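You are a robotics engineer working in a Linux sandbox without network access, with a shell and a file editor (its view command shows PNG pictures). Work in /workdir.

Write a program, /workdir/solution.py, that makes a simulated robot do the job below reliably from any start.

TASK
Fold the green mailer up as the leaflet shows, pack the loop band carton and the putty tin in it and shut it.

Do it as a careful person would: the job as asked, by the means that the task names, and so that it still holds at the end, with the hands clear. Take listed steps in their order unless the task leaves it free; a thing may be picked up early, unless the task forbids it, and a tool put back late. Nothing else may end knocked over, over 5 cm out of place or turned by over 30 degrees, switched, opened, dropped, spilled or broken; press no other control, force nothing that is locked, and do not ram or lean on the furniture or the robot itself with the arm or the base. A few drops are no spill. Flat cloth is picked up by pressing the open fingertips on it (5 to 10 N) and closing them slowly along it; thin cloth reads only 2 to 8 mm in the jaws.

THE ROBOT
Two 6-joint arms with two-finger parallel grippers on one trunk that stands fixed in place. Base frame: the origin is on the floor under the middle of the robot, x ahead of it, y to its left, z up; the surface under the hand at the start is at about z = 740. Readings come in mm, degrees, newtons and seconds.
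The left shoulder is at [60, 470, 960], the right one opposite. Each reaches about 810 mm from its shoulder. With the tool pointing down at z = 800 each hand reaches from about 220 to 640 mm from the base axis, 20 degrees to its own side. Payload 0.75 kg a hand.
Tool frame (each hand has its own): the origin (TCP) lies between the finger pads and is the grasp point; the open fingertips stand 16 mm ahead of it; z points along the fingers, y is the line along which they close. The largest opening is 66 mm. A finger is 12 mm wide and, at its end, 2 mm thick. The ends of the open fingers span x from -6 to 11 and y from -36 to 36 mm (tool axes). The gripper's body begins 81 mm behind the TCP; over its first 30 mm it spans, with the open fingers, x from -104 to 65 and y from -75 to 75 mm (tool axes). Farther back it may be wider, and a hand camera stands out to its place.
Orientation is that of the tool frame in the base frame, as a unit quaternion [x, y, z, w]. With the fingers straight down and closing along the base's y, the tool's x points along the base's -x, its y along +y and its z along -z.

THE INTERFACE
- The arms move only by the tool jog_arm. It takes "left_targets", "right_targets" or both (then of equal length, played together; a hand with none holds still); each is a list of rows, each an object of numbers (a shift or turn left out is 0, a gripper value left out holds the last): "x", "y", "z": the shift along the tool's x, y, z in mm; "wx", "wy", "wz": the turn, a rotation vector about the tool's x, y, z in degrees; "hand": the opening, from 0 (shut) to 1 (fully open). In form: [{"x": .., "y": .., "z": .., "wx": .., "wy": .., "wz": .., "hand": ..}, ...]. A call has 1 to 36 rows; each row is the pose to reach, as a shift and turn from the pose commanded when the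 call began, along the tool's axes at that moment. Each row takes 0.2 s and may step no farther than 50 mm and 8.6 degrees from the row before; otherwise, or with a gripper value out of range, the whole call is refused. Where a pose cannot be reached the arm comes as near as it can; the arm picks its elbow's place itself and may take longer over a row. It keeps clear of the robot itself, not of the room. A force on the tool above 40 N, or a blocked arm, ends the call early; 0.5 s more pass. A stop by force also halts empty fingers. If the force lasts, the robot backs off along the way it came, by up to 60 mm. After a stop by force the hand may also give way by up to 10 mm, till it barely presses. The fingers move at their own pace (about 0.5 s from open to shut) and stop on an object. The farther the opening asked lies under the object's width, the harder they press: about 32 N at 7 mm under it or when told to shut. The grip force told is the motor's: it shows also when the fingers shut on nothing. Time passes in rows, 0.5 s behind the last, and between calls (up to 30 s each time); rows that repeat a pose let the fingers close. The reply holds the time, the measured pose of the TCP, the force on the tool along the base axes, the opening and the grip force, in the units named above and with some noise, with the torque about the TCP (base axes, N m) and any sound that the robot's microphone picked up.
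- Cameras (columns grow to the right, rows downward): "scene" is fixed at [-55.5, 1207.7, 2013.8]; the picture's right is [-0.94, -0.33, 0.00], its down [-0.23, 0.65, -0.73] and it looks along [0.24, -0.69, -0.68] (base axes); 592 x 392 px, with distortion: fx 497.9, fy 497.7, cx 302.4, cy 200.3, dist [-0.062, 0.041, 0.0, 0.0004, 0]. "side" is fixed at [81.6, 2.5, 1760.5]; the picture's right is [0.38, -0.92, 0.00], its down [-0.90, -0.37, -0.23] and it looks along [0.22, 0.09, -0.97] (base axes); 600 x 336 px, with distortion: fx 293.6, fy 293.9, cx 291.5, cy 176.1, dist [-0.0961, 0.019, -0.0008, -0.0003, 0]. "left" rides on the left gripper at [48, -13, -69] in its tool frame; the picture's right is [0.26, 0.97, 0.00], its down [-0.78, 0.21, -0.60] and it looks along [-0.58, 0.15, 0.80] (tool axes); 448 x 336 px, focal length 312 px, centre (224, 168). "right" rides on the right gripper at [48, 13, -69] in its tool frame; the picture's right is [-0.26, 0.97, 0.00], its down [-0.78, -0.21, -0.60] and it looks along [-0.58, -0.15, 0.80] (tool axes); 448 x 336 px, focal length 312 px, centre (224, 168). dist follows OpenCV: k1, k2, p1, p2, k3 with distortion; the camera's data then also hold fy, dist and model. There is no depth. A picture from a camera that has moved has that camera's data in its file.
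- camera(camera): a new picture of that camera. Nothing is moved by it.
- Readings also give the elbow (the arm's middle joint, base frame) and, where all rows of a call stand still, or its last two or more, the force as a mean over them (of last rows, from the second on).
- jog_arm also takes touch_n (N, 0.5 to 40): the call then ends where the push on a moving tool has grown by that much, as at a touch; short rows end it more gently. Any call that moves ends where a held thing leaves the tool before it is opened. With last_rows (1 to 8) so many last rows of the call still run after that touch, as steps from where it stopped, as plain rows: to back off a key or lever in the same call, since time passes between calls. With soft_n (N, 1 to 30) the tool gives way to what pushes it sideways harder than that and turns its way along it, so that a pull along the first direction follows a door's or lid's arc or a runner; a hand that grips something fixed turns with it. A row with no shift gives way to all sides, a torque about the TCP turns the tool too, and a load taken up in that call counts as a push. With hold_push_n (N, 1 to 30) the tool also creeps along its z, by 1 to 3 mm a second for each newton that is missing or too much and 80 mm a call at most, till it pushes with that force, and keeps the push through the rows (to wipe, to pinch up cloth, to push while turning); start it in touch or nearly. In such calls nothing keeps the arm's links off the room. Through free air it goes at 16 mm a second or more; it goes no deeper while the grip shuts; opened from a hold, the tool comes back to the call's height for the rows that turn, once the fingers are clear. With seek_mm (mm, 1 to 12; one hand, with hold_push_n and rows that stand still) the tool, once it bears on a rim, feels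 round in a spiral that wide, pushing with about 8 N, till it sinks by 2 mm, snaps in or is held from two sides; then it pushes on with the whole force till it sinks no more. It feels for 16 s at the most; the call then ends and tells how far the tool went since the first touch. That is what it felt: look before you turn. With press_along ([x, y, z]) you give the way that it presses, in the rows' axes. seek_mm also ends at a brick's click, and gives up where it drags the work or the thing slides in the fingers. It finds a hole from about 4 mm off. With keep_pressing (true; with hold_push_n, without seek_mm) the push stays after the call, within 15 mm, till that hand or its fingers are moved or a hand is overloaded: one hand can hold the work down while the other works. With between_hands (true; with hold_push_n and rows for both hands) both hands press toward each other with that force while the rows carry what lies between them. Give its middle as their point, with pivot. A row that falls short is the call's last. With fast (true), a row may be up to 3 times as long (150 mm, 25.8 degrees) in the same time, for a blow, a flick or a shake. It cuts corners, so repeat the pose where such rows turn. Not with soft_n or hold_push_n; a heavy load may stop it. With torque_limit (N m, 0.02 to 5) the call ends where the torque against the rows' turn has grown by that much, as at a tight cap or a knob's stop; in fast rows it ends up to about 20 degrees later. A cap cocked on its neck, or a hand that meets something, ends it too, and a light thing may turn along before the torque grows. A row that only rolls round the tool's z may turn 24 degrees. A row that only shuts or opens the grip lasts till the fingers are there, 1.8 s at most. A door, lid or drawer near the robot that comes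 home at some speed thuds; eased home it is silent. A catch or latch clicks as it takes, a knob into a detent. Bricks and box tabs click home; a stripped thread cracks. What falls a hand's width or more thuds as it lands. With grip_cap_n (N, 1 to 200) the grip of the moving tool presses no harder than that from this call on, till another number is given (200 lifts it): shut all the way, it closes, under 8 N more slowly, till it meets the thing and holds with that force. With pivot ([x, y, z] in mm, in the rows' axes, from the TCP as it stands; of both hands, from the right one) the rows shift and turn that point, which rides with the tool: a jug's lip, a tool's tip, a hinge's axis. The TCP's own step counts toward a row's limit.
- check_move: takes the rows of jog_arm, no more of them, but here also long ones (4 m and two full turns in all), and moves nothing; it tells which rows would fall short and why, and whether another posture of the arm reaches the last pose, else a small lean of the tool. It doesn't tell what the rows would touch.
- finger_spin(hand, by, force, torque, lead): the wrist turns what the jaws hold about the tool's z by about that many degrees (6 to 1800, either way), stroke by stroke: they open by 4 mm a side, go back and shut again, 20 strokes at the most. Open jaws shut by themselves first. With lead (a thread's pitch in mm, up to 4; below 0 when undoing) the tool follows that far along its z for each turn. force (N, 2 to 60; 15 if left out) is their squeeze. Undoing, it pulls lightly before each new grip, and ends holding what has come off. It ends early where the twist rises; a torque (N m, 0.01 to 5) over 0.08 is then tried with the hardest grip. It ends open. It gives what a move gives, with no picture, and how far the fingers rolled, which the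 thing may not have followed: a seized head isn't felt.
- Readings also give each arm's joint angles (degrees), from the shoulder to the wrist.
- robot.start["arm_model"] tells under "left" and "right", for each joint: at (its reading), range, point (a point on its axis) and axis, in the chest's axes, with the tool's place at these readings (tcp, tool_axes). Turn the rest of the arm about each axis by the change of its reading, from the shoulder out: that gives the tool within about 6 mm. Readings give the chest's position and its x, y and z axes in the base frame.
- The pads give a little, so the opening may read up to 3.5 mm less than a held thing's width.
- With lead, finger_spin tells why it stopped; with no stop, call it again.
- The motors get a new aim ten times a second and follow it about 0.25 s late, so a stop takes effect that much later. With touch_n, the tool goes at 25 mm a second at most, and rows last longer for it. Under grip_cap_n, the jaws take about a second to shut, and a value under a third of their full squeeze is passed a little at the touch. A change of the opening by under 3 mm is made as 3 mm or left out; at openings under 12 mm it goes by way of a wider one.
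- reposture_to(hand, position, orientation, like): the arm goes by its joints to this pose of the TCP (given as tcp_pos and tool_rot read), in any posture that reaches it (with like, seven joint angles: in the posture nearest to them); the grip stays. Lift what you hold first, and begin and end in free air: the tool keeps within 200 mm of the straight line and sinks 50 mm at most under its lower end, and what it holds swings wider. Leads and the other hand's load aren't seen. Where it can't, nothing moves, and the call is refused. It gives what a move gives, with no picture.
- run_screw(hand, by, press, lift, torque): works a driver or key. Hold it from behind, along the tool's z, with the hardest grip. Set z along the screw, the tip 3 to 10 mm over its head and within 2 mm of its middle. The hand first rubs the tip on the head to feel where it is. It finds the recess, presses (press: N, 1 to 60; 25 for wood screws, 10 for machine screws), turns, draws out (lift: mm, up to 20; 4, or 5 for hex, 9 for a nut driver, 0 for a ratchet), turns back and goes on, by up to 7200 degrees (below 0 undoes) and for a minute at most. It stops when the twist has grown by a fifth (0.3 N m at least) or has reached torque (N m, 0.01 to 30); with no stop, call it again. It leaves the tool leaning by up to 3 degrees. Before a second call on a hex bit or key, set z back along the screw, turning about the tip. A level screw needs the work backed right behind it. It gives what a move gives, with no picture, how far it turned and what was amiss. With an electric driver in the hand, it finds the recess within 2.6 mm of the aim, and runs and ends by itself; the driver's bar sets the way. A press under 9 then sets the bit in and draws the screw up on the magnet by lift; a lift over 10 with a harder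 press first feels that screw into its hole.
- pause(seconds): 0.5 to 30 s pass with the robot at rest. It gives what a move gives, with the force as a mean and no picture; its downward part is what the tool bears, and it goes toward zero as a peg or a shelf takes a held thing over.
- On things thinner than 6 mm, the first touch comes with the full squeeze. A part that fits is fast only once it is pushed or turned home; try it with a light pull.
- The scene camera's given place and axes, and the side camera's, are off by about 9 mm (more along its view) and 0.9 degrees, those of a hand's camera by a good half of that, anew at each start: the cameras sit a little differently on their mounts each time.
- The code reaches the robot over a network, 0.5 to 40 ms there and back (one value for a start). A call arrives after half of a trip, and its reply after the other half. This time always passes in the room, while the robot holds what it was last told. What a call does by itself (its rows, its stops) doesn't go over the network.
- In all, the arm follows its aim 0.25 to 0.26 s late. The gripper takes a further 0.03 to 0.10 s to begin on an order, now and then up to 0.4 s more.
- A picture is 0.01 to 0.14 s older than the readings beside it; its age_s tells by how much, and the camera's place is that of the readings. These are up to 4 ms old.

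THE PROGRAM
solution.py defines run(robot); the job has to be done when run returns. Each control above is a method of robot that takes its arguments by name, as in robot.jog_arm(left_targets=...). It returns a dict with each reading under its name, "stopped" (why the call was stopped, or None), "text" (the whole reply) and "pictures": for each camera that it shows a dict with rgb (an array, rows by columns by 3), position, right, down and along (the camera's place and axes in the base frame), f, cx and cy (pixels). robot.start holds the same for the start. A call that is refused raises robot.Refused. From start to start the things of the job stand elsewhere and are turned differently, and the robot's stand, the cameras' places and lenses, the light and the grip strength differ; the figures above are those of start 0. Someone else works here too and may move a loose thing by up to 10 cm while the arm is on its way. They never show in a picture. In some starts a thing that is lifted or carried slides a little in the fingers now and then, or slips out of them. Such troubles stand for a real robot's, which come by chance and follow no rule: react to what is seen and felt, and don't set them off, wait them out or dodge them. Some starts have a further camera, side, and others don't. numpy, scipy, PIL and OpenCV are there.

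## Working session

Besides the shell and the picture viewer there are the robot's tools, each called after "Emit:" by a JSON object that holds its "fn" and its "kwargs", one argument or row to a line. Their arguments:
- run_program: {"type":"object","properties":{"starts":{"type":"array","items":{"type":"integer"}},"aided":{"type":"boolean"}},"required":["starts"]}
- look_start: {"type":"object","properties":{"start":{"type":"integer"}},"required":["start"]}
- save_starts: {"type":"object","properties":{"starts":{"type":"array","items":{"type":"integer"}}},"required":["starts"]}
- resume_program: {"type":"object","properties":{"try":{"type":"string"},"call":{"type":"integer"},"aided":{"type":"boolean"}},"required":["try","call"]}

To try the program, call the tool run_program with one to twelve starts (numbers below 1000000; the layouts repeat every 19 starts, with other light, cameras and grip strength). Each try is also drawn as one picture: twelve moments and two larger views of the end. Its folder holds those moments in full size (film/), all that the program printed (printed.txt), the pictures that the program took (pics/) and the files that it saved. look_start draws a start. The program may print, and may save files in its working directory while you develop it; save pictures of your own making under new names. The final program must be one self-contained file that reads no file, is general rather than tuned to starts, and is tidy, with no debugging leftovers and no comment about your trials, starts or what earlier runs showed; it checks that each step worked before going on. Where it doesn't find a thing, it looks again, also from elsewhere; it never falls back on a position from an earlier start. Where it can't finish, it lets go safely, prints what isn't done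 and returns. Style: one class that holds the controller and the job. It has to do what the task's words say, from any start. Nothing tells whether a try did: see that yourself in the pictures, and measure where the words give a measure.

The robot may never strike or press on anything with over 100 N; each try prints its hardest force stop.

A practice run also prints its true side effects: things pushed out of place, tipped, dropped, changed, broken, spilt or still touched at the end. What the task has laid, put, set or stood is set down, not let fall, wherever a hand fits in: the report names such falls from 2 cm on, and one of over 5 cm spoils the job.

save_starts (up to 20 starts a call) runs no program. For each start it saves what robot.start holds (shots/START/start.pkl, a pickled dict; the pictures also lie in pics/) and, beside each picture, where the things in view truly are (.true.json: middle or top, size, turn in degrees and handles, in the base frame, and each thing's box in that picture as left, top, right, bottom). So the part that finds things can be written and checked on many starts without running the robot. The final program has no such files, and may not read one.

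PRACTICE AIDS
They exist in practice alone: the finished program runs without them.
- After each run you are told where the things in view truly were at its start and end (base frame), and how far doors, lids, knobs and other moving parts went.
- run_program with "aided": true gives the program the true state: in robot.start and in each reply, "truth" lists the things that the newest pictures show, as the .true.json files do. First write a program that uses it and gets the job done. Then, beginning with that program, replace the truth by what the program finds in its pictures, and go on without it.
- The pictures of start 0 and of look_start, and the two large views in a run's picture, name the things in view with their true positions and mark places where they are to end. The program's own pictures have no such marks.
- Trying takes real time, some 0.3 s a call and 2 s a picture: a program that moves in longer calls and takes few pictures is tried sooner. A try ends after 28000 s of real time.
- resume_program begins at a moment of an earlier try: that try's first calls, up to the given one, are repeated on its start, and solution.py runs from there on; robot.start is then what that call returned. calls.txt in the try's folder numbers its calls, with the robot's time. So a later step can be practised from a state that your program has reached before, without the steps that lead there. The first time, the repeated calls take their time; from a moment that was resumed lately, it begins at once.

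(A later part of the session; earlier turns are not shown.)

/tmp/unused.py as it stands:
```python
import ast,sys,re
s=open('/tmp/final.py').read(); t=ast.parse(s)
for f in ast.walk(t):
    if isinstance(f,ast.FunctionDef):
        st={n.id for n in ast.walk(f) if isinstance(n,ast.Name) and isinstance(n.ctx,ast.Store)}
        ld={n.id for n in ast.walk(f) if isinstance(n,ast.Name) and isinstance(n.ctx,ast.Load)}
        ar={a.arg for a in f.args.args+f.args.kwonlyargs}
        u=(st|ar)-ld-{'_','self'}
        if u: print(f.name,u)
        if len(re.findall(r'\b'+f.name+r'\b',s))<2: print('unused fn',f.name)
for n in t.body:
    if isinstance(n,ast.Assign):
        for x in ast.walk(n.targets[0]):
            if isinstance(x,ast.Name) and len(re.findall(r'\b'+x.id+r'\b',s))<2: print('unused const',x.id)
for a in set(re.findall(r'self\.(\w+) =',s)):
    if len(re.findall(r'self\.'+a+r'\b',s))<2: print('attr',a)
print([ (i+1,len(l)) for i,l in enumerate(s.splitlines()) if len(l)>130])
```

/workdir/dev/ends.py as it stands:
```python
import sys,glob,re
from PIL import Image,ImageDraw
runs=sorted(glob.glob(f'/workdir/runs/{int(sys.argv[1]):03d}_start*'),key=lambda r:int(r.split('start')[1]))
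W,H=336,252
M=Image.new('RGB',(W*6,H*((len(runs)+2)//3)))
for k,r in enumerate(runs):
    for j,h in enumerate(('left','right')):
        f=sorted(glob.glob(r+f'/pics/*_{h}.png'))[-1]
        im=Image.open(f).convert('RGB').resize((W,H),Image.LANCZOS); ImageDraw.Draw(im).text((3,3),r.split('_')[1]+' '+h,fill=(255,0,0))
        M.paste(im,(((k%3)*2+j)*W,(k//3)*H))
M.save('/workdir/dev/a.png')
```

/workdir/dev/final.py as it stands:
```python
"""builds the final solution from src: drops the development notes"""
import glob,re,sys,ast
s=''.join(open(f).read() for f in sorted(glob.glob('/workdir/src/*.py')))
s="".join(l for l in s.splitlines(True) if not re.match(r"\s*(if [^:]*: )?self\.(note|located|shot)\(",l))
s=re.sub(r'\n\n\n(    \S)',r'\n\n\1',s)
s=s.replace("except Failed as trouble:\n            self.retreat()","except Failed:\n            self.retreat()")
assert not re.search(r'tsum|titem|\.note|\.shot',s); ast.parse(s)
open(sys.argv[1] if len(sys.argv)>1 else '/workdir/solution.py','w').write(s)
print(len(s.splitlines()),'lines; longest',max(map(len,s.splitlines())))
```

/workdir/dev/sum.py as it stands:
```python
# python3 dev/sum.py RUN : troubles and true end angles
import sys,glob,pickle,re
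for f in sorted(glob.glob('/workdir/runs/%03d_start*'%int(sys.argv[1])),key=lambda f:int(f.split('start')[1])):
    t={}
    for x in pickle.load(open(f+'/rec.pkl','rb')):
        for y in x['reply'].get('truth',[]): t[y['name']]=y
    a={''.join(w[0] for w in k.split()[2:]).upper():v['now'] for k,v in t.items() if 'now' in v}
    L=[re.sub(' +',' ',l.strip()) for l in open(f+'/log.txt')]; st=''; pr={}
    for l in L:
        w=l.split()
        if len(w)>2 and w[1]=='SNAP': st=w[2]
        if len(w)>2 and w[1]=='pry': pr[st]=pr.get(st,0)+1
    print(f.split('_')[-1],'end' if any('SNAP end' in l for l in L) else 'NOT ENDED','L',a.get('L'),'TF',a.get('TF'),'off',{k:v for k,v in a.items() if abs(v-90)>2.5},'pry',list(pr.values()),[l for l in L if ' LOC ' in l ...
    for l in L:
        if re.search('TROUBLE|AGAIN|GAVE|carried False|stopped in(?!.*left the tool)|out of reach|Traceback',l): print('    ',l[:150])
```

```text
truly, at the end (base frame, mm): green mailer middle [410.0, -1.0, 741.0], turned -91.0 degrees; loop band carton middle [412.0, 35.0, 752.0], turned -1.0 degrees; green mailer inside top [414.0, -1.0, 743.0], turned -91.0 degrees; putty tin middle [398.0, -35.0, 752.0], turned 15.0 degrees; thumb nut middle [450.0, 475.0, 747.0], turned 180.0 degrees; thumb nut middle [450.0, 535.0, 747.0], turned 180.0 degrees; thumb nut middle [510.0, 475.0, 747.0], turned 180.0 degrees; thumb nut middle [510.0, 535.0, 747.0], turned 180.0 degrees; cover rail middle [480.0, 604.0, 744.0], turned 0.0 degrees; green mailer right wall top middle [409.0, -96.0, 805.0], turned to 90.4 degrees (shut 90.0, open 0.0); green mailer left wall top middle [411.0, 94.0, 804.0], turned to 92.9 degrees (shut 90.0, open 0.0); green mailer right outer wall middle [409.0, -100.0, 773.0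], turned to 89.6 degrees (shut 90.0, open 0.0); green mailer right front ear middle [375.0, -96.0, 772.0], turned to 89.5 degrees (shut 90.0, open 0.0); green mailer left front ear middle [377.0, 94.0, 772.0], turned to 89.5 degrees (shut 90.0, open 0.0); green mailer right inner wall middle [409.0, -93.0, 773.0], turned to 89.0 degrees (shut 90.0, open 0.0); green mailer left outer wall middle [411.0, 97.0, 773.0], turned to 89.6 degrees (shut 90.0, open 0.0)
truly, parts that move: green mailer right back ear turns from 90 (shut) to 0 (open) degrees: 0 at the start, -62.4 to 147.7 on the way, 89.5 at the end; green mailer right lid wing turns from 90 (shut) to 0 (open) degrees: 0 at the start, 0 to 93.4 on the way, 89 at the end; green mailer right outer wall turns from 90 (shut) to 0 (open) degrees: 0 at the start, -0.1 to 90.4 on the way, 89.6 at the end; green mailer right wall top turns from 90 (shut) to 0 (open) degrees: 0 at the start, 0 to 97 on the way, 90.4 at the end; green mailer back wall turns from 90 (shut) to 0 (open) degrees: -0 at the start, -0 to 157.3 on the way, 90.8 at the end; green mailer right inner wall turns from 90 (shut) to 0 (open) degrees: 0 at the start, 0 to 110.7 on the way, 89 at the end; green mailer lid turns from 90 (shut) to 0 (open) degrees: -0 at the start, -3.1 to 91.4 on the way, 91.4 at the end; green mailer right front ear turns from 90 (shut) to 0 (open) degrees: -0 at the start, -63.3 to 139.8 on the way, 89.5 at the end

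start 386: the program ran to its end; ended at 819 s after 370 calls; force stops 0; side effects: none; picture: runs/089_start386/film.png
truly, at the start (base frame, mm): green mailer middle [314.0, 20.0, 741.0], turned -114.0 degrees; loop band carton middle [304.0, 412.0, 749.0], turned 12.0 degrees; green mailer inside top [317.0, 18.0, 743.0], turned -114.0 degrees; putty tin middle [384.0, -284.0, 749.0], turned -138.0 degrees; green mailer left wall top middle [381.0, 170.0, 741.0], turned to 0.0 degrees (shut 90.0, open 0.0); green mailer left inner wall middle [395.0, 201.0, 741.0], turned to 0.0 degrees (shut 90.0, open 0.0); green mailer left outer wall middle [367.0, 138.0, 741.0], turned to 0.0 degrees (shut 90.0, open 0.0); green mailer left front ear middle [280.0, 169.0, 741.0], turned to -0.0 degrees (shut 90.0, open 0.0); green mailer left back ear middle [447.0, 94.0, 741.0], turned to 0.0 degrees (shut 90.0, open 0.0); green mailer right outer wall middle [260.0, -99.0, 741.0], turned to 0.0 degrees (shut 90.0, open 0.0); green mailer right wall top middle [246.0, -131.0, 741.0], turned to 0.0 degrees (shut 90.0, open 0.0); green mailer front wall middle [229.0, 58.0, 741.0], turned to 0.0 degrees (shut 90.0, open 0.0); green mailer right back ear middle [347.0, -130.0, 741.0], turned to 0.0 degrees (shut 90.0, open 0.0); green mailer right front ear middle [180.0, -54.0, 741.0], turned to -0.0 degrees (shut 90.0, open 0.0); green mailer right inner wall middle [232.0, -162.0, 741.0], turned to 0.0 degrees (shut 90.0, open 0.0); green mailer back wall middle [399.0, -19.0, 741.0], turned to -0.0 degrees (shut 90.0, open 0.0)
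truly, at the end (base frame, mm): green mailer middle [405.0, 1.0, 741.0], turned -89.0 degrees; loop band carton middle [406.0, 38.0, 752.0], turned -179.0 degrees; green mailer inside top [409.0, 2.0, 743.0], turned -89.0 degrees; putty tin middle [394.0, -34.0, 752.0], turned -138.0 degrees; thumb nut middle [400.0, 475.0, 747.0], turned -180.0 degrees; thumb nut middle [460.0, 475.0, 747.0], turned -180.0 degrees; thumb nut middle [400.0, 535.0, 747.0], turned -180.0 degrees; thumb nut middle [460.0, 535.0, 747.0], turned -180.0 degrees; cover rail middle [430.0, 604.0, 744.0], turned 0.0 degrees; green mailer right wall top middle [406.0, -94.0, 804.0], turned to 93.7 degrees (shut 90.0, open 0.0); green mailer left wall top middle [403.0, 97.0, 804.0], turned to 92.1 degrees (shut 90.0, open 0.0); cover rail middle [430.0, 660.0, 744.0], turned 0.0 degrees; green mailer right front ear middle [371.0, -94.0, 772.0], turned to 89.5 degrees (shut 90.0, open 0.0); green mailer right outer wall middle [406.0, -97.0, 773.0], turned to 89.6 degrees (shut 90.0, open 0.0); green mailer left front ear middle [369.0, 96.0, 772.0], turned to 89.5 degrees (shut 90.0, open 0.0); green mailer left outer wall middle [403.0, 100.0, 773.0], turned to 89.6 degrees (shut 90.0, open 0.0)
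truly, parts that move: green mailer left wall top turns from 90 (shut) to 0 (open) degrees: 0 at the start, -0.1 to 98.3 on the way, 92.1 at the end; green mailer left inner wall turns from 90 (shut) to 0 (open) degrees: 0 at the start, 0 to 110.4 on the way, 87.3 at the end; green mailer left outer wall turns from 90 (shut) to 0 (open) degrees: 0 at the start, 0 to 90.4 on the way, 89.6 at the end; green mailer left front ear turns from 90 (shut) to 0 (open) degrees: -0 at the start, -70.8 to 142.6 on the way, 89.5 at the end; green mailer left back ear turns from 90 (shut) to 0 (open) degrees: 0 at the start, -64.8 to 143.4 on the way, 89.6 at the end; green mailer right outer wall turns from 90 (shut) to 0 (open) degrees: 0 at the start, 0 to 90.4 on the way, 89.6 at the end; green mailer right wall top turns from 90 (shut) to 0 (open) degrees: 0 at the start, 0 to 98.2 on the way, 93.7 at the end; green mailer front wall turns from 90 (shut) to 0 (open) degrees: 0 at the start, 0 to 158.7 on the way, 89.3 at the end

start 387: the program ran to its end; ended at 867 s after 398 calls; force stops 0; side effects: none; picture: runs/089_start387/film.png
truly, at the start (base frame, mm): green mailer middle [256.0, 30.0, 741.0], turned -66.0 degrees; loop band carton middle [317.0, 348.0, 749.0], turned 154.0 degrees; green mailer inside top [260.0, 32.0, 743.0], turned -66.0 degrees; putty tin middle [349.0, -255.0, 749.0], turned 149.0 degrees; green mailer right outer wall middle [310.0, -89.0, 741.0], turned to 0.0 degrees (shut 90.0, open 0.0); green mailer right wall top middle [324.0, -120.0, 741.0], turned to 0.0 degrees (shut 90.0, open 0.0); green mailer left lid wing middle [380.0, 207.0, 741.0], turned to 0.0 degrees (shut 90.0, open 0.0); green mailer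 right back ear middle [390.0, -44.0, 741.0], turned to 0.0 degrees (shut 90.0, open 0.0); green mailer right inner wall middle [338.0, -152.0, 741.0], turned to 0.0 degrees (shut 90.0, open 0.0); green mailer right front ear middle [223.0, -119.0, 741.0], turned to -0.0 degrees (shut 90.0, open 0.0); green mailer lid middle [424.0, 106.0, 741.0], turned to -0.0 degrees (shut 90.0, open 0.0); green mailer tuck flap middle [504.0, 142.0, 741.0], turned to -0.0 degrees (shut 90.0, open 0.0); green mailer left back ear middle [289.0, 179.0, 741.0], turned to 0.0 degrees (shut 90.0, open 0.0); green mailer back wall middle [341.0, 68.0, 741.0], turned to -0.0 degrees (shut 90.0, open 0.0); green mailer right lid wing middle [470.0, 6.0, 741.0], turned to 0.0 degrees (shut 90.0, open 0.0); green mailer front wall middle [172.0, -8.0, 741.0], turned to 0.0 degrees (shut 90.0, open 0.0)
truly, at the end (base frame, mm): green mailer middle [395.0, -9.0, 741.0], turned -91.0 degrees; loop band carton middle [400.0, 29.0, 752.0], turned -1.0 degrees; green mailer inside top [399.0, -9.0, 743.0], turned -91.0 degrees; putty tin middle [384.0, -45.0, 752.0], turned 148.0 degrees; thumb nut middle [400.0, 425.0, 747.0], turned -180.0 degrees; thumb nut middle [400.0, 485.0, 747.0], turned -180.0 degrees; thumb nut middle [460.0, 425.0, 747.0], turned -180.0 degrees; thumb nut middle [460.0, 485.0, 747.0], turned -180.0 degrees; cover rail middle [430.0, 554.0, 744.0], turned 0.0 degrees; cover rail middle [430.0, 610.0, 744.0], turned 0.0 degrees; green mailer right wall top middle [394.0, -104.0, 804.0], turned to 91.5 degrees (shut 90.0, open 0.0); green mailer left wall top middle [397.0, 86.0, 804.0], turned to 94.0 degrees (shut 90.0, open 0.0); green mailer right front ear middle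 [359.0, -104.0, 772.0], turned to 89.5 degrees (shut 90.0, open 0.0); green mailer right outer wall middle [393.0, -108.0, 773.0], turned to 89.6 degrees (shut 90.0, open 0.0); green mailer right inner wall middle [394.0, -101.0, 773.0], turned to 88.9 degrees (shut 90.0, open 0.0); green mailer right lid wing middle [394.0, -97.0, 779.0], turned to 87.9 degrees (shut 90.0, open 0.0)
truly, parts that move: green mailer right outer wall turns from 90 (shut) to 0 (open) degrees: 0 at the start, -0.1 to 90.4 on the way, 89.6 at the end; green mailer right wall top turns from 90 (shut) to 0 (open) degrees: 0 at the start, 0 to 98.3 on the way, 91.5 at the end; green mailer left lid wing turns from 90 (shut) to 0 (open) degrees: 0 at the start, -28.5 to 93.6 on the way, 89 at the end; green mailer right back ear turns from 90 (shut) to 0 (open) degrees: 0 at the start, -62.7 to 148.3 on the way, 89.6 at the end; green mailer right inner wall turns from 90 (shut) to 0 (open) degrees: 0 at the start, 0 to 110.5 on the way, 88.9 at the end; green mailer right front ear turns from 90 (shut) to 0 (open) degrees: -0 at the start, -69.2 to 140.5 on the way, 89.5 at the end; green mailer lid turns from 90 (shut) to 0 (open) degrees: -0 at the start, -2.2 to 91.3 on the way, 91.3 at the end; green mailer tuck flap turns from 90 (shut) to 0 (open) degrees: -0 at the start, -0 to 123 on the way, 88.3 at the end

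start 388: the program ran to its end; ended at 845 s after 386 calls; force stops 0; side effects: none; picture: runs/089_start388/film.png
truly, at the start (base frame, mm): green mailer middle [326.0, 32.0, 741.0], turned -64.0 degrees; loop band carton middle [442.0, 305.0, 749.0], turned 152.0 degrees; green mailer inside top [330.0, 34.0, 743.0], turned -64.0 degrees; putty tin middle [386.0, -280.0, 749.0], turned 50.0 degrees; green mailer left back ear middle [355.0, 183.0, 741.0], turned to 0.0 degrees (shut 90.0, open 0.0); green mailer left outer wall middle [270.0, 149.0, 741.0], turned to 0.0 degrees (shut 90.0, open 0.0); green mailer left wall top middle [254.0, 181.0, 741.0], turned to 0.0 degrees (shut 90.0, open 0.0); green mailer back wall middle [410.0, 73.0, 741.0], turned to -0.0 degrees (shut 90.0, open 0.0); green mailer right front ear middle [298.0, -118.0, 741.0], turned to -0.0 degrees (shut 90.0, open 0.0); green mailer right outer wall middle [383.0, -84.0, 741.0], turned to 0.0 degrees (shut 90.0, open 0.0); green mailer left inner wall middle [239.0, 212.0, 741.0], turned to 0.0 degrees (shut 90.0, open 0.0); green mailer right wall top middle [399.0, -116.0, 741.0], turned to 0.0 degrees (shut 90.0, open 0.0); green mailer right inner wall middle [414.0, -147.0, 741.0], turned to 0.0 degrees (shut 90.0, open 0.0); green mailer left lid wing middle [445.0, 213.0, 741.0], turned to 0.0 degrees (shut 90.0, open 0.0); green mailer left front ear middle [190.0, 102.0, 741.0], turned to -0.0 degrees (shut 90.0, open 0.0); green mailer lid middle [492.0, 113.0, 741.0], turned to -0.0 degrees (shut 90.0, open 0.0)
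truly, at the end (base frame, mm): green mailer middle [408.0, -8.0, 741.0], turned -91.0 degrees; loop band carton middle [413.0, 30.0, 752.0], turned -2.0 degrees; green mailer inside top [412.0, -8.0, 743.0], turned -91.0 degrees; putty tin middle [398.0, -45.0, 752.0], turned 80.0 degrees; thumb nut middle [450.0, 425.0, 747.0], turned -180.0 degrees; thumb nut middle [450.0, 485.0, 747.0], turned -180.0 degrees; thumb nut middle [510.0, 425.0, 747.0], turned -180.0 degrees; thumb nut middle [510.0, 485.0, 747.0], turned -180.0 degrees; cover rail middle [480.0, 554.0, 744.0], turned 0.0 degrees; cover rail middle [480.0, 610.0, 744.0], turned 0.0 degrees; green mailer right wall top middle [406.0, -103.0, 805.0], turned to 90.4 degrees (shut 90.0, open 0.0); green mailer left wall top middle [410.0, 88.0, 805.0], turned to 89.7 degrees (shut 90.0, open 0.0); green mailer right outer wall middle [406.0, -106.0, 773.0], turned to 89.6 degrees (shut 90.0, open 0.0); green mailer right front ear middle [372.0, -102.0, 772.0], turned to 89.5 degrees (shut 90.0, open 0.0); green mailer right inner wall middle [406.0, -99.0, 773.0], turned to 89.0 degrees (shut 90.0, open 0.0); green mailer right lid wing middle [406.0, -95.0, 779.0], turned to 89.0 degrees (shut 90.0, open 0.0)
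truly, parts that move: green mailer left back ear turns from 90 (shut) to 0 (open) degrees: 0 at the start, -62.3 to 139.4 on the way, 89.6 at the end; green mailer left outer wall turns from 90 (shut) to 0 (open) degrees: 0 at the start, 0 to 90.4 on the way, 89.6 at the end; green mailer left wall top turns from 90 (shut) to 0 (open) degrees: 0 at the start, 0 to 98.1 on the way, 89.7 at the end; green mailer back wall turns from 90 (shut) to 0 (open) degrees: -0 at the start, -0 to 157.3 on the way, 91.2 at the end; green mailer right front ear turns from 90 (shut) to 0 (open) degrees: -0 at the start, -68.4 to 140.3 on the way, 89.5 at the end; green mailer right outer wall turns from 90 (shut) to 0 (open) degrees: 0 at the start, -0.1 to 90.4 on the way, 89.6 at the end; green mailer left inner wall turns from 90 (shut) to 0 (open) degrees: 0 at the start, -0.1 to 106.9 on the way, 89.7 at the end; green mailer right wall top turns from 90 (shut) to 0 (open) degrees: 0 at the start, 0 to 98.2 on the way, 90.4 at the end

start 389: the program ran to its end; ended at 866 s after 396 calls; force stops 0; side effects: none; picture: runs/089_start389/film.png
truly, at the start (base frame, mm): green mailer middle [272.0, -114.0, 741.0], turned -96.0 degrees; loop band carton middle [331.0, 306.0, 749.0], turned -82.0 degrees; green mailer inside top [276.0, -114.0, 743.0], turned -96.0 degrees; putty tin middle [399.0, -368.0, 749.0], turned -52.0 degrees; green mailer left back ear middle [376.0, -1.0, 741.0], turned to 0.0 degrees (shut 90.0, open 0.0); green mailer left wall top middle [289.0, 50.0, 741.0], turned to 0.0 degrees (shut 90.0, open 0.0); green mailer left inner wall middle [293.0, 85.0, 741.0], turned to 0.0 degrees (shut 90.0, open 0.0); green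 mailer left outer wall middle [286.0, 16.0, 741.0], turned to 0.0 degrees (shut 90.0, open 0.0); green mailer left lid wing middle [468.0, -23.0, 741.0], turned to 0.0 degrees (shut 90.0, open 0.0); green mailer left front ear middle [194.0, 17.0, 741.0], turned to -0.0 degrees (shut 90.0, open 0.0); green mailer back wall middle [365.0, -123.0, 741.0], turned to -0.0 degrees (shut 90.0, open 0.0); green mailer lid middle [456.0, -132.0, 741.0], turned to -0.0 degrees (shut 90.0, open 0.0); green mailer right back ear middle [351.0, -245.0, 741.0], turned to 0.0 degrees (shut 90.0, open 0.0); green mailer front wall middle [180.0, -104.0, 741.0], turned to 0.0 degrees (shut 90.0, open 0.0); green mailer right lid wing middle [445.0, -242.0, 741.0], turned to 0.0 degrees (shut 90.0, open 0.0); green mailer right inner wall middle [252.0, -312.0, 741.0], turned to 0.0 degrees (shut 90.0, open 0.0)
truly, at the end (base frame, mm): green mailer middle [408.0, -7.0, 741.0], turned -91.0 degrees; loop band carton middle [410.0, 31.0, 752.0], turned 179.0 degrees; green mailer inside top [412.0, -7.0, 743.0], turned -91.0 degrees; putty tin middle [398.0, -41.0, 752.0], turned 3.0 degrees; thumb nut middle [400.0, 385.0, 747.0], turned -180.0 degrees; thumb nut middle [400.0, 325.0, 747.0], turned -180.0 degrees; cover rail middle [430.0, 454.0, 744.0], turned 0.0 degrees; thumb nut middle [460.0, 385.0, 747.0], turned -180.0 degrees; thumb nut middle [460.0, 325.0, 747.0], turned -180.0 degrees; cover rail middle [430.0, 510.0, 744.0], turned 0.0 degrees; green mailer right wall top middle [407.0, -102.0, 804.0], turned to 90.6 degrees (shut 90.0, open 0.0); green mailer left wall top middle [410.0, 88.0, 804.0], turned to 90.7 degrees (shut 90.0, open 0.0); green mailer right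 front ear middle [372.0, -101.0, 772.0], turned to 89.5 degrees (shut 90.0, open 0.0); green mailer right outer wall middle [407.0, -105.0, 773.0], turned to 89.6 degrees (shut 90.0, open 0.0); green mailer right inner wall middle [407.0, -98.0, 773.0], turned to 88.9 degrees (shut 90.0, open 0.0); green mailer right lid wing middle [407.0, -94.0, 779.0], turned to 88.9 degrees (shut 90.0, open 0.0)
truly, parts that move: green mailer left back ear turns from 90 (shut) to 0 (open) degrees: 0 at the start, -67.2 to 146.7 on the way, 89.6 at the end; green mailer left wall top turns from 90 (shut) to 0 (open) degrees: 0 at the start, 0 to 98.4 on the way, 90.7 at the end; green mailer left inner wall turns from 90 (shut) to 0 (open) degrees: 0 at the start, 0 to 108.9 on the way, 88.6 at the end; green mailer left outer wall turns from 90 (shut) to 0 (open) degrees: 0 at the start, 0 to 90.4 on the way, 89.6 at the end; green mailer left lid wing turns from 90 (shut) to 0 (open) degrees: 0 at the start, -29.1 to 93.2 on the way, 89 at the end; green mailer left front ear turns from 90 (shut) to 0 (open) degrees: -0 at the start, -64.9 to 142.1 on the way, 89.5 at the end; green mailer back wall turns from 90 (shut) to 0 (open) degrees: -0 at the start, -0 to 158.8 on the way, 90.8 at the end; green mailer lid turns from 90 (shut) to 0 (open) degrees: -0 at the start, -3.6 to 91.4 on the way, 91.4 at the end

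start 390: the program ran to its end; ended at 814 s after 378 calls; force stops 0; side effects: none; picture: runs/089_start390/film.png
truly, at the start (base frame, mm): green mailer middle [308.0, -12.0, 741.0], turned -76.0 degrees; loop band carton middle [435.0, 308.0, 749.0], turned 94.0 degrees; green mailer inside top [312.0, -12.0, 743.0], turned -76.0 degrees; putty tin middle [603.0, -268.0, 749.0], turned 78.0 degrees; green mailer left wall top middle [269.0, 148.0, 741.0], turned to 0.0 degrees (shut 90.0, open 0.0); green mailer left outer wall middle [277.0, 114.0, 741.0], turned to 0.0 degrees (shut 90.0, open 0.0); green mailer left back ear middle [368.0, 128.0, 741.0], turned to 0.0 degrees (shut 90.0, open 0.0); green mailer left inner wall middle [261.0, 181.0, 741.0], turned to 0.0 degrees (shut 90.0, open 0.0); green mailer left front ear middle [190.0, 85.0, 741.0], turned to -0.0 degrees (shut 90.0, open 0.0); green mailer left lid wing middle [462.0, 139.0, 741.0], turned to 0.0 degrees (shut 90.0, open 0.0); green mailer back wall middle [399.0, 10.0, 741.0], turned to -0.0 degrees (shut 90.0, open 0.0); green mailer lid middle [487.0, 32.0, 741.0], turned to -0.0 degrees (shut 90.0, open 0.0); green mailer front wall middle [218.0, -35.0, 741.0], turned to 0.0 degrees (shut 90.0, open 0.0); green mailer tuck flap middle [572.0, 52.0, 741.0], turned to -0.0 degrees (shut 90.0, open 0.0); green mailer right back ear middle [426.0, -109.0, 741.0], turned to 0.0 degrees (shut 90.0, open 0.0); green mailer right outer wall middle [339.0, -139.0, 741.0], turned to 0.0 degrees (shut 90.0, open 0.0)
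truly, at the end (base frame, mm): green mailer middle [397.0, -5.0, 741.0], turned -90.0 degrees; loop band carton middle [399.0, 31.0, 752.0], turned 0.0 degrees; green mailer inside top [401.0, -5.0, 743.0], turned -90.0 degrees; putty tin middle [388.0, -40.0, 752.0], turned 108.0 degrees; thumb nut middle [450.0, 425.0, 747.0], turned 180.0 degrees; thumb nut middle [450.0, 485.0, 747.0], turned 180.0 degrees; thumb nut middle [510.0, 425.0, 747.0], turned 180.0 degrees; thumb nut middle [510.0, 485.0, 747.0], turned 180.0 degrees; cover rail middle [480.0, 554.0, 744.0], turned 0.0 degrees; cover rail middle [480.0, 610.0, 744.0], turned 0.0 degrees; green mailer right wall top middle [397.0, -101.0, 804.0], turned to 90.6 degrees (shut 90.0, open 0.0); green mailer left wall top middle [396.0, 90.0, 804.0], turned to 91.2 degrees (shut 90.0, open 0.0); green mailer right front ear middle [363.0, -101.0, 772.0], turned to 89.5 degrees (shut 90.0, open 0.0); green mailer right outer wall middle [397.0, -104.0, 773.0], turned to 89.6 degrees (shut 90.0, open 0.0); green mailer right inner wall middle [397.0, -97.0, 773.0], turned to 88.7 degrees (shut 90.0, open 0.0); green mailer right lid wing middle [398.0, -93.0, 779.0], turned to 89.0 degrees (shut 90.0, open 0.0)
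truly, parts that move: green mailer left wall top turns from 90 (shut) to 0 (open) degrees: 0 at the start, -0.1 to 98.4 on the way, 91.2 at the end; green mailer left outer wall turns from 90 (shut) to 0 (open) degrees: 0 at the start, -0.2 to 90.4 on the way, 89.6 at the end; green mailer left back ear turns from 90 (shut) to 0 (open) degrees: 0 at the start, -59.4 to 144.5 on the way, 89.6 at the end; green mailer left inner wall turns from 90 (shut) to 0 (open) degrees: 0 at the start, -0.1 to 108.4 on the way, 88.1 at the end; green mailer left front ear turns from 90 (shut) to 0 (open) degrees: -0 at the start, -67.3 to 141.9 on the way, 89.5 at the end; green mailer left lid wing turns from 90 (shut) to 0 (open) degrees: 0 at the start, -28.9 to 93 on the way, 89 at the end; green mailer back wall turns from 90 (shut) to 0 (open) degrees: -0 at the start, -0 to 156.4 on the way, 91.2 at the end; green mailer lid turns from 90 (shut) to 0 (open) degrees: -0 at the start, -1.4 to 91 on the way, 91 at the end

start 391: the program ran to its end; ended at 858 s after 410 calls; force stops 0; side effects: none; picture: runs/089_start391/film.png
truly, at the start (base frame, mm): green mailer middle [296.0, -4.0, 741.0], turned -88.0 degrees; loop band carton middle [330.0, 305.0, 749.0], turned 8.0 degrees; green mailer inside top [300.0, -4.0, 743.0], turned -88.0 degrees; putty tin middle [463.0, -272.0, 749.0], turned -71.0 degrees; green mailer right back ear middle [393.0, -122.0, 741.0], turned to 0.0 degrees (shut 90.0, open 0.0); green mailer right wall top middle [303.0, -168.0, 741.0], turned to 0.0 degrees (shut 90.0, open 0.0); green mailer right inner wall middle [304.0, -203.0, 741.0], turned to 0.0 degrees (shut 90.0, open 0.0); green mailer right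 outer wall middle [301.0, -134.0, 741.0], turned to 0.0 degrees (shut 90.0, open 0.0); green mailer right lid wing middle [486.0, -106.0, 741.0], turned to 0.0 degrees (shut 90.0, open 0.0); green mailer right front ear middle [210.0, -130.0, 741.0], turned to -0.0 degrees (shut 90.0, open 0.0); green mailer back wall middle [389.0, 0.0, 741.0], turned to -0.0 degrees (shut 90.0, open 0.0); green mailer left wall top middle [289.0, 161.0, 741.0], turned to 0.0 degrees (shut 90.0, open 0.0); green mailer left inner wall middle [287.0, 195.0, 741.0], turned to 0.0 degrees (shut 90.0, open 0.0); green mailer left outer wall middle [290.0, 126.0, 741.0], turned to 0.0 degrees (shut 90.0, open 0.0); green mailer left back ear middle [382.0, 122.0, 741.0], turned to 0.0 degrees (shut 90.0, open 0.0); green mailer lid middle [480.0, 4.0, 741.0], turned to -0.0 degrees (shut 90.0, open 0.0)
truly, at the end (base frame, mm): green mailer middle [400.0, -5.0, 741.0], turned -90.0 degrees; loop band carton middle [400.0, 33.0, 752.0], turned 179.0 degrees; green mailer inside top [404.0, -5.0, 743.0], turned -90.0 degrees; putty tin middle [388.0, -40.0, 752.0], turned -72.0 degrees; thumb nut middle [400.0, 375.0, 747.0], turned 180.0 degrees; thumb nut middle [400.0, 435.0, 747.0], turned 180.0 degrees; thumb nut middle [460.0, 375.0, 747.0], turned 180.0 degrees; thumb nut middle [460.0, 435.0, 747.0], turned 180.0 degrees; cover rail middle [430.0, 504.0, 744.0], turned 0.0 degrees; cover rail middle [430.0, 560.0, 744.0], turned 0.0 degrees; green mailer right wall top middle [400.0, -100.0, 804.0], turned to 91.2 degrees (shut 90.0, open 0.0); green mailer left wall top middle [400.0, 91.0, 805.0], turned to 89.8 degrees (shut 90.0, open 0.0); green mailer right front ear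 middle [366.0, -100.0, 772.0], turned to 89.5 degrees (shut 90.0, open 0.0); green mailer right outer wall middle [400.0, -103.0, 773.0], turned to 89.6 degrees (shut 90.0, open 0.0); green mailer right inner wall middle [400.0, -97.0, 773.0], turned to 89.1 degrees (shut 90.0, open 0.0); green mailer right lid wing middle [401.0, -92.0, 779.0], turned to 88.0 degrees (shut 90.0, open 0.0)
truly, parts that move: green mailer right back ear turns from 90 (shut) to 0 (open) degrees: 0 at the start, -64.9 to 148.1 on the way, 89.6 at the end; green mailer right wall top turns from 90 (shut) to 0 (open) degrees: 0 at the start, 0 to 98.3 on the way, 91.2 at the end; green mailer right inner wall turns from 90 (shut) to 0 (open) degrees: 0 at the start, 0 to 111.4 on the way, 89.1 at the end; green mailer right outer wall turns from 90 (shut) to 0 (open) degrees: 0 at the start, -0.1 to 90.4 on the way, 89.6 at the end; green mailer right lid wing turns from 90 (shut) to 0 (open) degrees: 0 at the start, -0.1 to 93.4 on the way, 88 at the end; green mailer right front ear turns from 90 (shut) to 0 (open) degrees: -0 at the start, -56.4 to 140.2 on the way, 89.5 at the end; green mailer back wall turns from 90 (shut) to 0 (open) degrees: -0 at the start, -0 to 158.1 on the way, 91.1 at the end; green mailer left wall top turns from 90 (shut) to 0 (open) degrees: 0 at the start, 0 to 98.4 on the way, 89.8 at the end
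```

```bash
cd /workdir; python3 dev/sum.py 89 | cut -c1-260; grep -H -E "TROUBLE|AGAIN|GAVE|STOP|Traceback" runs/089_*/log.txt | cut -c1-200; grep -h clutter runs/089_*/log.txt | sed 's/np.float64//g; s/\([0-9]\.[0-9][0-9][0-9]\)[0-9]*/\1/g' | awk '{$1="";print}' | sort | uniq -c; python3 dev/ends.py 89
```

```text
start380 end L 91.5 TF 88.1 off {'LIW': 85.9, 'LWT': 93.5} pry [1, 1, 1, 1]  0.88 L=89(92) TF=90(88) LWT=8
start381 end L 91.2 TF 88.4 off {} pry [2, 2, 1, 1]  0.85 L=90(91) TF=91(88)
start382 end L 91.2 TF 88.4 off {'RWT': 93.0, 'RIW': 87.4, 'LWT': 93.5, 'LIW': 85.8} pry [1, 1, 1, 1]  0.82 L=89(91) TF=90(88) LWT=8
     94 AGAIN the mailer is not within reach
start383 end L 91.5 TF 88.1 off {} pry [1, 1, 1, 1]  0.86 L=90(92) TF=89(88)
start384 end L 91.2 TF 88.3 off {} pry [1, 2, 1, 1]  0.81 L=90(91) TF=91(88)
start385 end L 91.4 TF 88.1 off {'LWT': 92.9, 'LIW': 86.5} pry [1, 2, 1, 1]  0.85 L=90(91) TF=89(88) LWT=8
     94 AGAIN the mailer is not within reach
start386 end L 91.2 TF 88.4 off {'LIW': 87.3, 'RWT': 93.7, 'RIW': 86.0} pry [1, 1, 1, 1]  0.86 L=90(91) TF=89(88) RWT=8
start387 end L 91.3 TF 88.3 off {'LIW': 85.3, 'LWT': 94.0} pry [1, 2, 1, 1]  0.78 L=90(91) TF=91(88) LWT=8
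start388 end L 91.0 TF 88.6 off {} pry [1, 1, 1, 1]  0.89 L=90(91) TF=90(89)
start389 end L 91.4 TF 88.2 off {} pry [1, 1, 1, 1]  0.87 L=90(91) TF=90(88)
     84 carried False 0.83,0.03,28.23 T 586,-312,750 y-26 t0
     100 AGAIN the mailer is not within reach
start390 end L 91.0 TF 88.6 off {} pry [1, 1, 1, 1]  0.86 L=90(91) TF=91(89)
start391 end L 91.1 TF 88.5 off {} pry [1, 2, 1, 1]  0.90 L=89(91) TF=89(88)
runs/089_start382/log.txt:94 AGAIN the mailer is not within reach
runs/089_start385/log.txt:94 AGAIN the mailer is not within reach
runs/089_start389/log.txt:100 AGAIN the mailer is not within reach
      8  clutter {(290, (362.0)): (0.0)}
      1  clutter {(290, (362.0)): (0.002)}
     10  clutter {(588, (-258.0)): (0.0)}
      1  clutter {(588, (-258.0)): (0.042), (285, (-325.0)): (0.408), (588, (-310.0)): (0.023)}
```

View /workdir/dev/a.png

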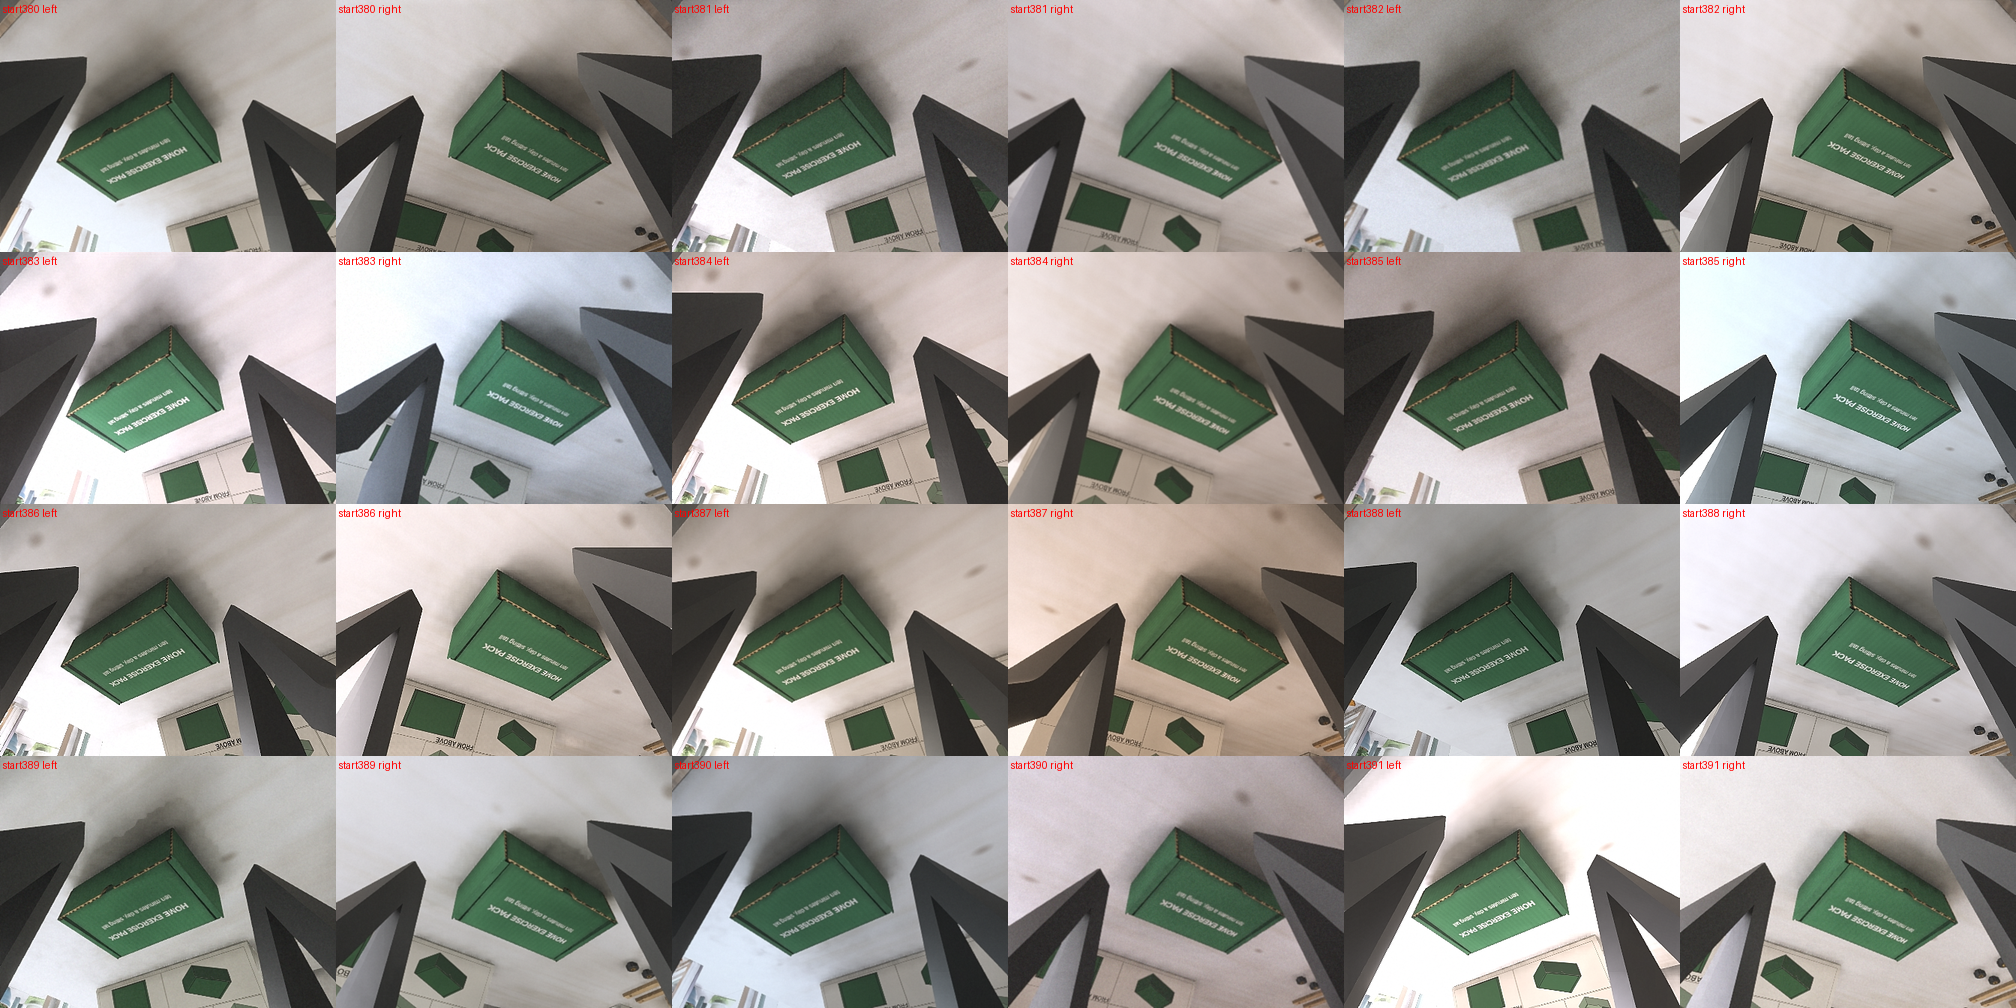

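```bash
cd /workdir && python3 dev/final.py && cp solution.py /tmp/final.py && python3 /tmp/unused.py; cp solution.py dev/final_090.py; rm -rf dev/src_090; cp -r src dev/src_090; wc solution.py; diff dev/final_087.py solution.py
```

```text
1860 lines; longest 124
unused fn run
unused fn __init__
[]
 1860 12160 99808 solution.py
1520c1520,1521
<         for _ in range(6):
---
>         misses = 0
>         for _ in range(7):
1527c1528
<             if self.ease(hand, grip) < 9:
---
>             if self.ease(hand, grip) < 9 or misses == 2:
1528a1530
>                 misses = 0
1544a1547
>             misses += 1
1630,1631c1633,1634
<     def clutter(self, item, spot):
<         """The share of a patch of table, large enough for a thing, that does not look bare."""
---
>     def clutter(self, item, place, spot):
>         """The share of the table at a spot, as much as a thing needs, that something other than this thing covers."""
1637c1640,1643
<         pixels = project(picture, *picture['camera'], patch + [*spot, TABLE])
---
>         pixels, own = (project(picture, *picture['camera'], points)
>                        for points in (patch + [*spot, TABLE], self.corners(item, place)))
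>         own = cv2.convexHull(np.float32(own))
>         pixels = pixels[[cv2.pointPolygonTest(own, tuple(pixel), True) < -12 for pixel in pixels]]
1639c1645,1646
<         return np.mean(np.abs(shades - np.median(shades, 0)).max(1) > 0.5)
---
>         shades -= np.median(shades, 0)
>         return np.sum((np.abs(shades).max(1) > 0.5) | (np.ptp(shades, axis=1) > 0.16)) / len(patch)
1651c1658
<                 clutter[spot] = self.clutter(item, spot)
---
>                 clutter[spot] = self.clutter(item, place, spot)
```

Emit:
{"fn": "run_program", "kwargs": {
  "starts": [392,393,394,395,396,397,398,408,399,400,401,402]
}}

```text
start 392: the program ran to its end; ended at 871 s after 409 calls; force stops 0; side effects: none; picture: runs/090_start392/film.png
truly, at the start (base frame, mm): green mailer middle [305.0, -42.0, 741.0], turned -105.0 degrees; loop band carton middle [244.0, 296.0, 749.0], turned -20.0 degrees; green mailer inside top [309.0, -43.0, 743.0], turned -105.0 degrees; putty tin middle [368.0, -322.0, 749.0], turned -139.0 degrees; green mailer right lid wing middle [455.0, -197.0, 741.0], turned to 0.0 degrees (shut 90.0, open 0.0); green mailer right back ear middle [362.0, -184.0, 741.0], turned to 0.0 degrees (shut 90.0, open 0.0); green mailer left wall top middle [348.0, 117.0, 741.0], turned to 0.0 degrees (shut 90.0, open 0.0); green mailer left inner wall middle [357.0, 150.0, 741.0], turned to 0.0 degrees (shut 90.0, open 0.0); green mailer left outer wall middle [339.0, 83.0, 741.0], turned to 0.0 degrees (shut 90.0, open 0.0); green mailer left front ear middle [249.0, 100.0, 741.0], turned to -0.0 degrees (shut 90.0, open 0.0); green mailer left back ear middle [426.0, 52.0, 741.0], turned to 0.0 degrees (shut 90.0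, open 0.0); green mailer tuck flap middle [568.0, -113.0, 741.0], turned to -0.0 degrees (shut 90.0, open 0.0); green mailer lid middle [483.0, -90.0, 741.0], turned to -0.0 degrees (shut 90.0, open 0.0); green mailer right inner wall middle [253.0, -234.0, 741.0], turned to 0.0 degrees (shut 90.0, open 0.0); green mailer right wall top middle [262.0, -201.0, 741.0], turned to 0.0 degrees (shut 90.0, open 0.0); green mailer right outer wall middle [271.0, -168.0, 741.0], turned to 0.0 degrees (shut 90.0, open 0.0)
truly, at the end (base frame, mm): green mailer middle [401.0, -2.0, 741.0], turned -90.0 degrees; loop band carton middle [404.0, 33.0, 752.0], turned 179.0 degrees; green mailer inside top [405.0, -2.0, 743.0], turned -90.0 degrees; putty tin middle [389.0, -36.0, 752.0], turned -140.0 degrees; thumb nut middle [400.0, 425.0, 747.0], turned 180.0 degrees; thumb nut middle [400.0, 485.0, 747.0], turned 180.0 degrees; thumb nut middle [460.0, 425.0, 747.0], turned 180.0 degrees; thumb nut middle [460.0, 485.0, 747.0], turned 180.0 degrees; cover rail middle [430.0, 554.0, 744.0], turned 0.0 degrees; cover rail middle [430.0, 610.0, 744.0], turned 0.0 degrees; green mailer right wall top middle [400.0, -97.0, 805.0], turned to 90.3 degrees (shut 90.0, open 0.0); green mailer left wall top middle [402.0, 93.0, 804.0], turned to 92.1 degrees (shut 90.0, open 0.0); green mailer right outer wall middle [400.0, -101.0, 773.0], turned to 89.6 degrees (shut 90.0, open 0.0); green mailer right front ear middle [366.0, -97.0, 772.0], turned to 89.5 degrees (shut 90.0, open 0.0); green mailer right inner wall middle [400.0, -94.0, 773.0], turned to 89.4 degrees (shut 90.0, open 0.0); green mailer right lid wing middle [401.0, -90.0, 779.0], turned to 88.7 degrees (shut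 90.0, open 0.0)
truly, parts that move: green mailer right lid wing turns from 90 (shut) to 0 (open) degrees: 0 at the start, 0 to 93.3 on the way, 88.7 at the end; green mailer right back ear turns from 90 (shut) to 0 (open) degrees: 0 at the start, -65.8 to 148.9 on the way, 89.6 at the end; green mailer left wall top turns from 90 (shut) to 0 (open) degrees: 0 at the start, 0 to 98.4 on the way, 92.1 at the end; green mailer left inner wall turns from 90 (shut) to 0 (open) degrees: 0 at the start, 0 to 110.8 on the way, 87.3 at the end; green mailer left outer wall turns from 90 (shut) to 0 (open) degrees: 0 at the start, 0 to 90.4 on the way, 89.6 at the end; green mailer left front ear turns from 90 (shut) to 0 (open) degrees: -0 at the start, -62.3 to 142 on the way, 89.5 at the end; green mailer left back ear turns from 90 (shut) to 0 (open) degrees: 0 at the start, -65.8 to 141 on the way, 89.6 at the end; green mailer tuck flap turns from 90 (shut) to 0 (open) degrees: -0 at the start, -0 to 119.2 on the way, 88.5 at the end
The mailer is folded, packed and shut.

start 393: the program ran to its end; ended at 896 s after 426 calls; force stops 0; side effects: none; picture: runs/090_start393/film.png
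truly, at the start (base frame, mm): green mailer middle [306.0, 11.0, 741.0], turned -74.0 degrees; loop band carton middle [222.0, 337.0, 749.0], turned -33.0 degrees; green mailer inside top [310.0, 12.0, 743.0], turned -74.0 degrees; putty tin middle [533.0, -242.0, 749.0], turned -162.0 degrees; green mailer right outer wall middle [342.0, -114.0, 741.0], turned to 0.0 degrees (shut 90.0, open 0.0); green mailer right wall top middle [352.0, -147.0, 741.0], turned to 0.0 degrees (shut 90.0, open 0.0); green mailer right inner wall middle [362.0, -180.0, 741.0], turned to 0.0 degrees (shut 90.0, open 0.0); green mailer right front ear middle [252.0, -132.0, 741.0], turned to -0.0 degrees (shut 90.0, open 0.0); green mailer right back ear middle [428.0, -81.0, 741.0], turned to 0.0 degrees (shut 90.0, open 0.0); green mailer front wall middle [217.0, -15.0, 741.0], turned to 0.0 degrees (shut 90.0, open 0.0); green mailer back wall middle [395.0, 37.0, 741.0], turned to -0.0 degrees (shut 90.0, open 0.0); green mailer left wall top middle [260.0, 170.0, 741.0], turned to 0.0 degrees (shut 90.0, open 0.0); green mailer left outer wall middle [269.0, 136.0, 741.0], turned to 0.0 degrees (shut 90.0, open 0.0); green mailer left back ear middle [360.0, 154.0, 741.0], turned to 0.0 degrees (shut 90.0, open 0.0); green mailer left inner wall middle [250.0, 202.0, 741.0], turned to 0.0 degrees (shut 90.0, open 0.0); green mailer right lid wing middle [515.0, -43.0, 741.0], turned to 0.0 degrees (shut 90.0, open 0.0)
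truly, at the end (base frame, mm): green mailer middle [399.0, -1.0, 741.0], turned -91.0 degrees; loop band carton middle [401.0, 38.0, 752.0], turned 180.0 degrees; green mailer inside top [403.0, -1.0, 743.0], turned -91.0 degrees; putty tin middle [389.0, -35.0, 752.0], turned -163.0 degrees; thumb nut middle [400.0, 475.0, 747.0], turned 180.0 degrees; thumb nut middle [460.0, 475.0, 747.0], turned 180.0 degrees; thumb nut middle [400.0, 535.0, 747.0], turned 180.0 degrees; thumb nut middle [460.0, 535.0, 747.0], turned 180.0 degrees; cover rail middle [430.0, 604.0, 744.0], turned 0.0 degrees; green mailer right wall top middle [398.0, -96.0, 804.0], turned to 94.8 degrees (shut 90.0, open 0.0); cover rail middle [430.0, 660.0, 744.0], turned 0.0 degrees; green mailer left wall top middle [400.0, 94.0, 805.0], turned to 89.1 degrees (shut 90.0, open 0.0); green mailer right outer wall middle [398.0, -99.0, 773.0], turned to 89.6 degrees (shut 90.0, open 0.0); green mailer right front ear middle [363.0, -96.0, 772.0], turned to 89.5 degrees (shut 90.0, open 0.0); green mailer right lid wing middle [399.0, -89.0, 779.0], turned to 88.6 degrees (shut 90.0, open 0.0); green mailer right inner wall middle [398.0, -93.0, 773.0], turned to 84.9 degrees (shut 90.0, open 0.0)
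truly, parts that move: green mailer right outer wall turns from 90 (shut) to 0 (open) degrees: 0 at the start, -0.1 to 90.4 on the way, 89.6 at the end; green mailer right wall top turns from 90 (shut) to 0 (open) degrees: 0 at the start, 0 to 98.3 on the way, 94.8 at the end; green mailer right inner wall turns from 90 (shut) to 0 (open) degrees: 0 at the start, 0 to 109.3 on the way, 84.9 at the end; green mailer right front ear turns from 90 (shut) to 0 (open) degrees: -0 at the start, -43.8 to 141.3 on the way, 89.5 at the end; green mailer right back ear turns from 90 (shut) to 0 (open) degrees: 0 at the start, -64.2 to 147.8 on the way, 89.6 at the end; green mailer front wall turns from 90 (shut) to 0 (open) degrees: 0 at the start, 0 to 150.7 on the way, 89.3 at the end; green mailer back wall turns from 90 (shut) to 0 (open) degrees: -0 at the start, -0 to 157.8 on the way, 90.7 at the end; green mailer left wall top turns from 90 (shut) to 0 (open) degrees: 0 at the start, -0.1 to 98.5 on the way, 89.1 at the end
The mailer is folded, packed and shut.

start 394: the program ran to its end; ended at 814 s after 371 calls; force stops 0; side effects: none; picture: runs/090_start394/film.png
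truly, at the start (base frame, mm): green mailer middle [281.0, 88.0, 741.0], turned -109.0 degrees; loop band carton middle [303.0, 402.0, 749.0], turned -133.0 degrees; green mailer inside top [285.0, 87.0, 743.0], turned -109.0 degrees; putty tin middle [317.0, -344.0, 749.0], turned 56.0 degrees; green mailer left inner wall middle [347.0, 277.0, 741.0], turned to 0.0 degrees (shut 90.0, open 0.0); green mailer left wall top middle [335.0, 244.0, 741.0], turned to 0.0 degrees (shut 90.0, open 0.0); green mailer left back ear middle [408.0, 174.0, 741.0], turned to 0.0 degrees (shut 90.0, open 0.0); green mailer left outer wall middle [324.0, 211.0, 741.0], turned to 0.0 degrees (shut 90.0, open 0.0); green mailer left lid wing middle [493.0, 132.0, 741.0], turned to 0.0 degrees (shut 90.0, open 0.0); green mailer right back ear middle [328.0, -57.0, 741.0], turned to 0.0 degrees (shut 90.0, open 0.0); thumb nut middle [400.0, 475.0, 747.0], turned 180.0 degrees; thumb nut middle [460.0, 475.0, 747.0], turned 180.0 degrees; green mailer right lid wing middle [421.0, -77.0, 741.0], turned to 0.0 degrees (shut 90.0, open 0.0); green mailer left front ear middle [235.0, 234.0, 741.0], turned to -0.0 degrees (shut 90.0, open 0.0); green mailer right wall top middle [228.0, -67.0, 741.0], turned to 0.0 degrees (shut 90.0, open 0.0); green mailer right outer wall middle [239.0, -35.0, 741.0], turned to 0.0 degrees (shut 90.0, open 0.0)
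truly, at the end (base frame, mm): green mailer middle [411.0, -8.0, 741.0], turned -93.0 degrees; loop band carton middle [414.0, 30.0, 752.0], turned -3.0 degrees; green mailer inside top [415.0, -9.0, 743.0], turned -93.0 degrees; putty tin middle [400.0, -43.0, 752.0], turned 113.0 degrees; thumb nut middle [400.0, 475.0, 747.0], turned 180.0 degrees; thumb nut middle [460.0, 475.0, 747.0], turned 180.0 degrees; thumb nut middle [400.0, 535.0, 747.0], turned 180.0 degrees; cover rail middle [430.0, 604.0, 744.0], turned 0.0 degrees; green mailer right wall top middle [407.0, -104.0, 804.0], turned to 91.4 degrees (shut 90.0, open 0.0); green mailer left wall top middle [416.0, 87.0, 804.0], turned to 93.5 degrees (shut 90.0, open 0.0); cover rail middle [430.0, 660.0, 744.0], turned 0.0 degrees; green mailer right outer wall middle [407.0, -107.0, 773.0], turned to 89.6 degrees (shut 90.0, open 0.0); green mailer right inner wall middle [407.0, -100.0, 773.0], turned to 89.0 degrees (shut 90.0, open 0.0); green mailer right lid wing middle [408.0, -96.0, 779.0], turned to 87.9 degrees (shut 90.0, open 0.0); green mailer right back ear middle [440.0, -105.0, 771.0], turned to 89.6 degrees (shut 90.0, open 0.0); green mailer left front ear middle [382.0, 88.0, 772.0], turned to 89.5 degrees (shut 90.0, open 0.0)
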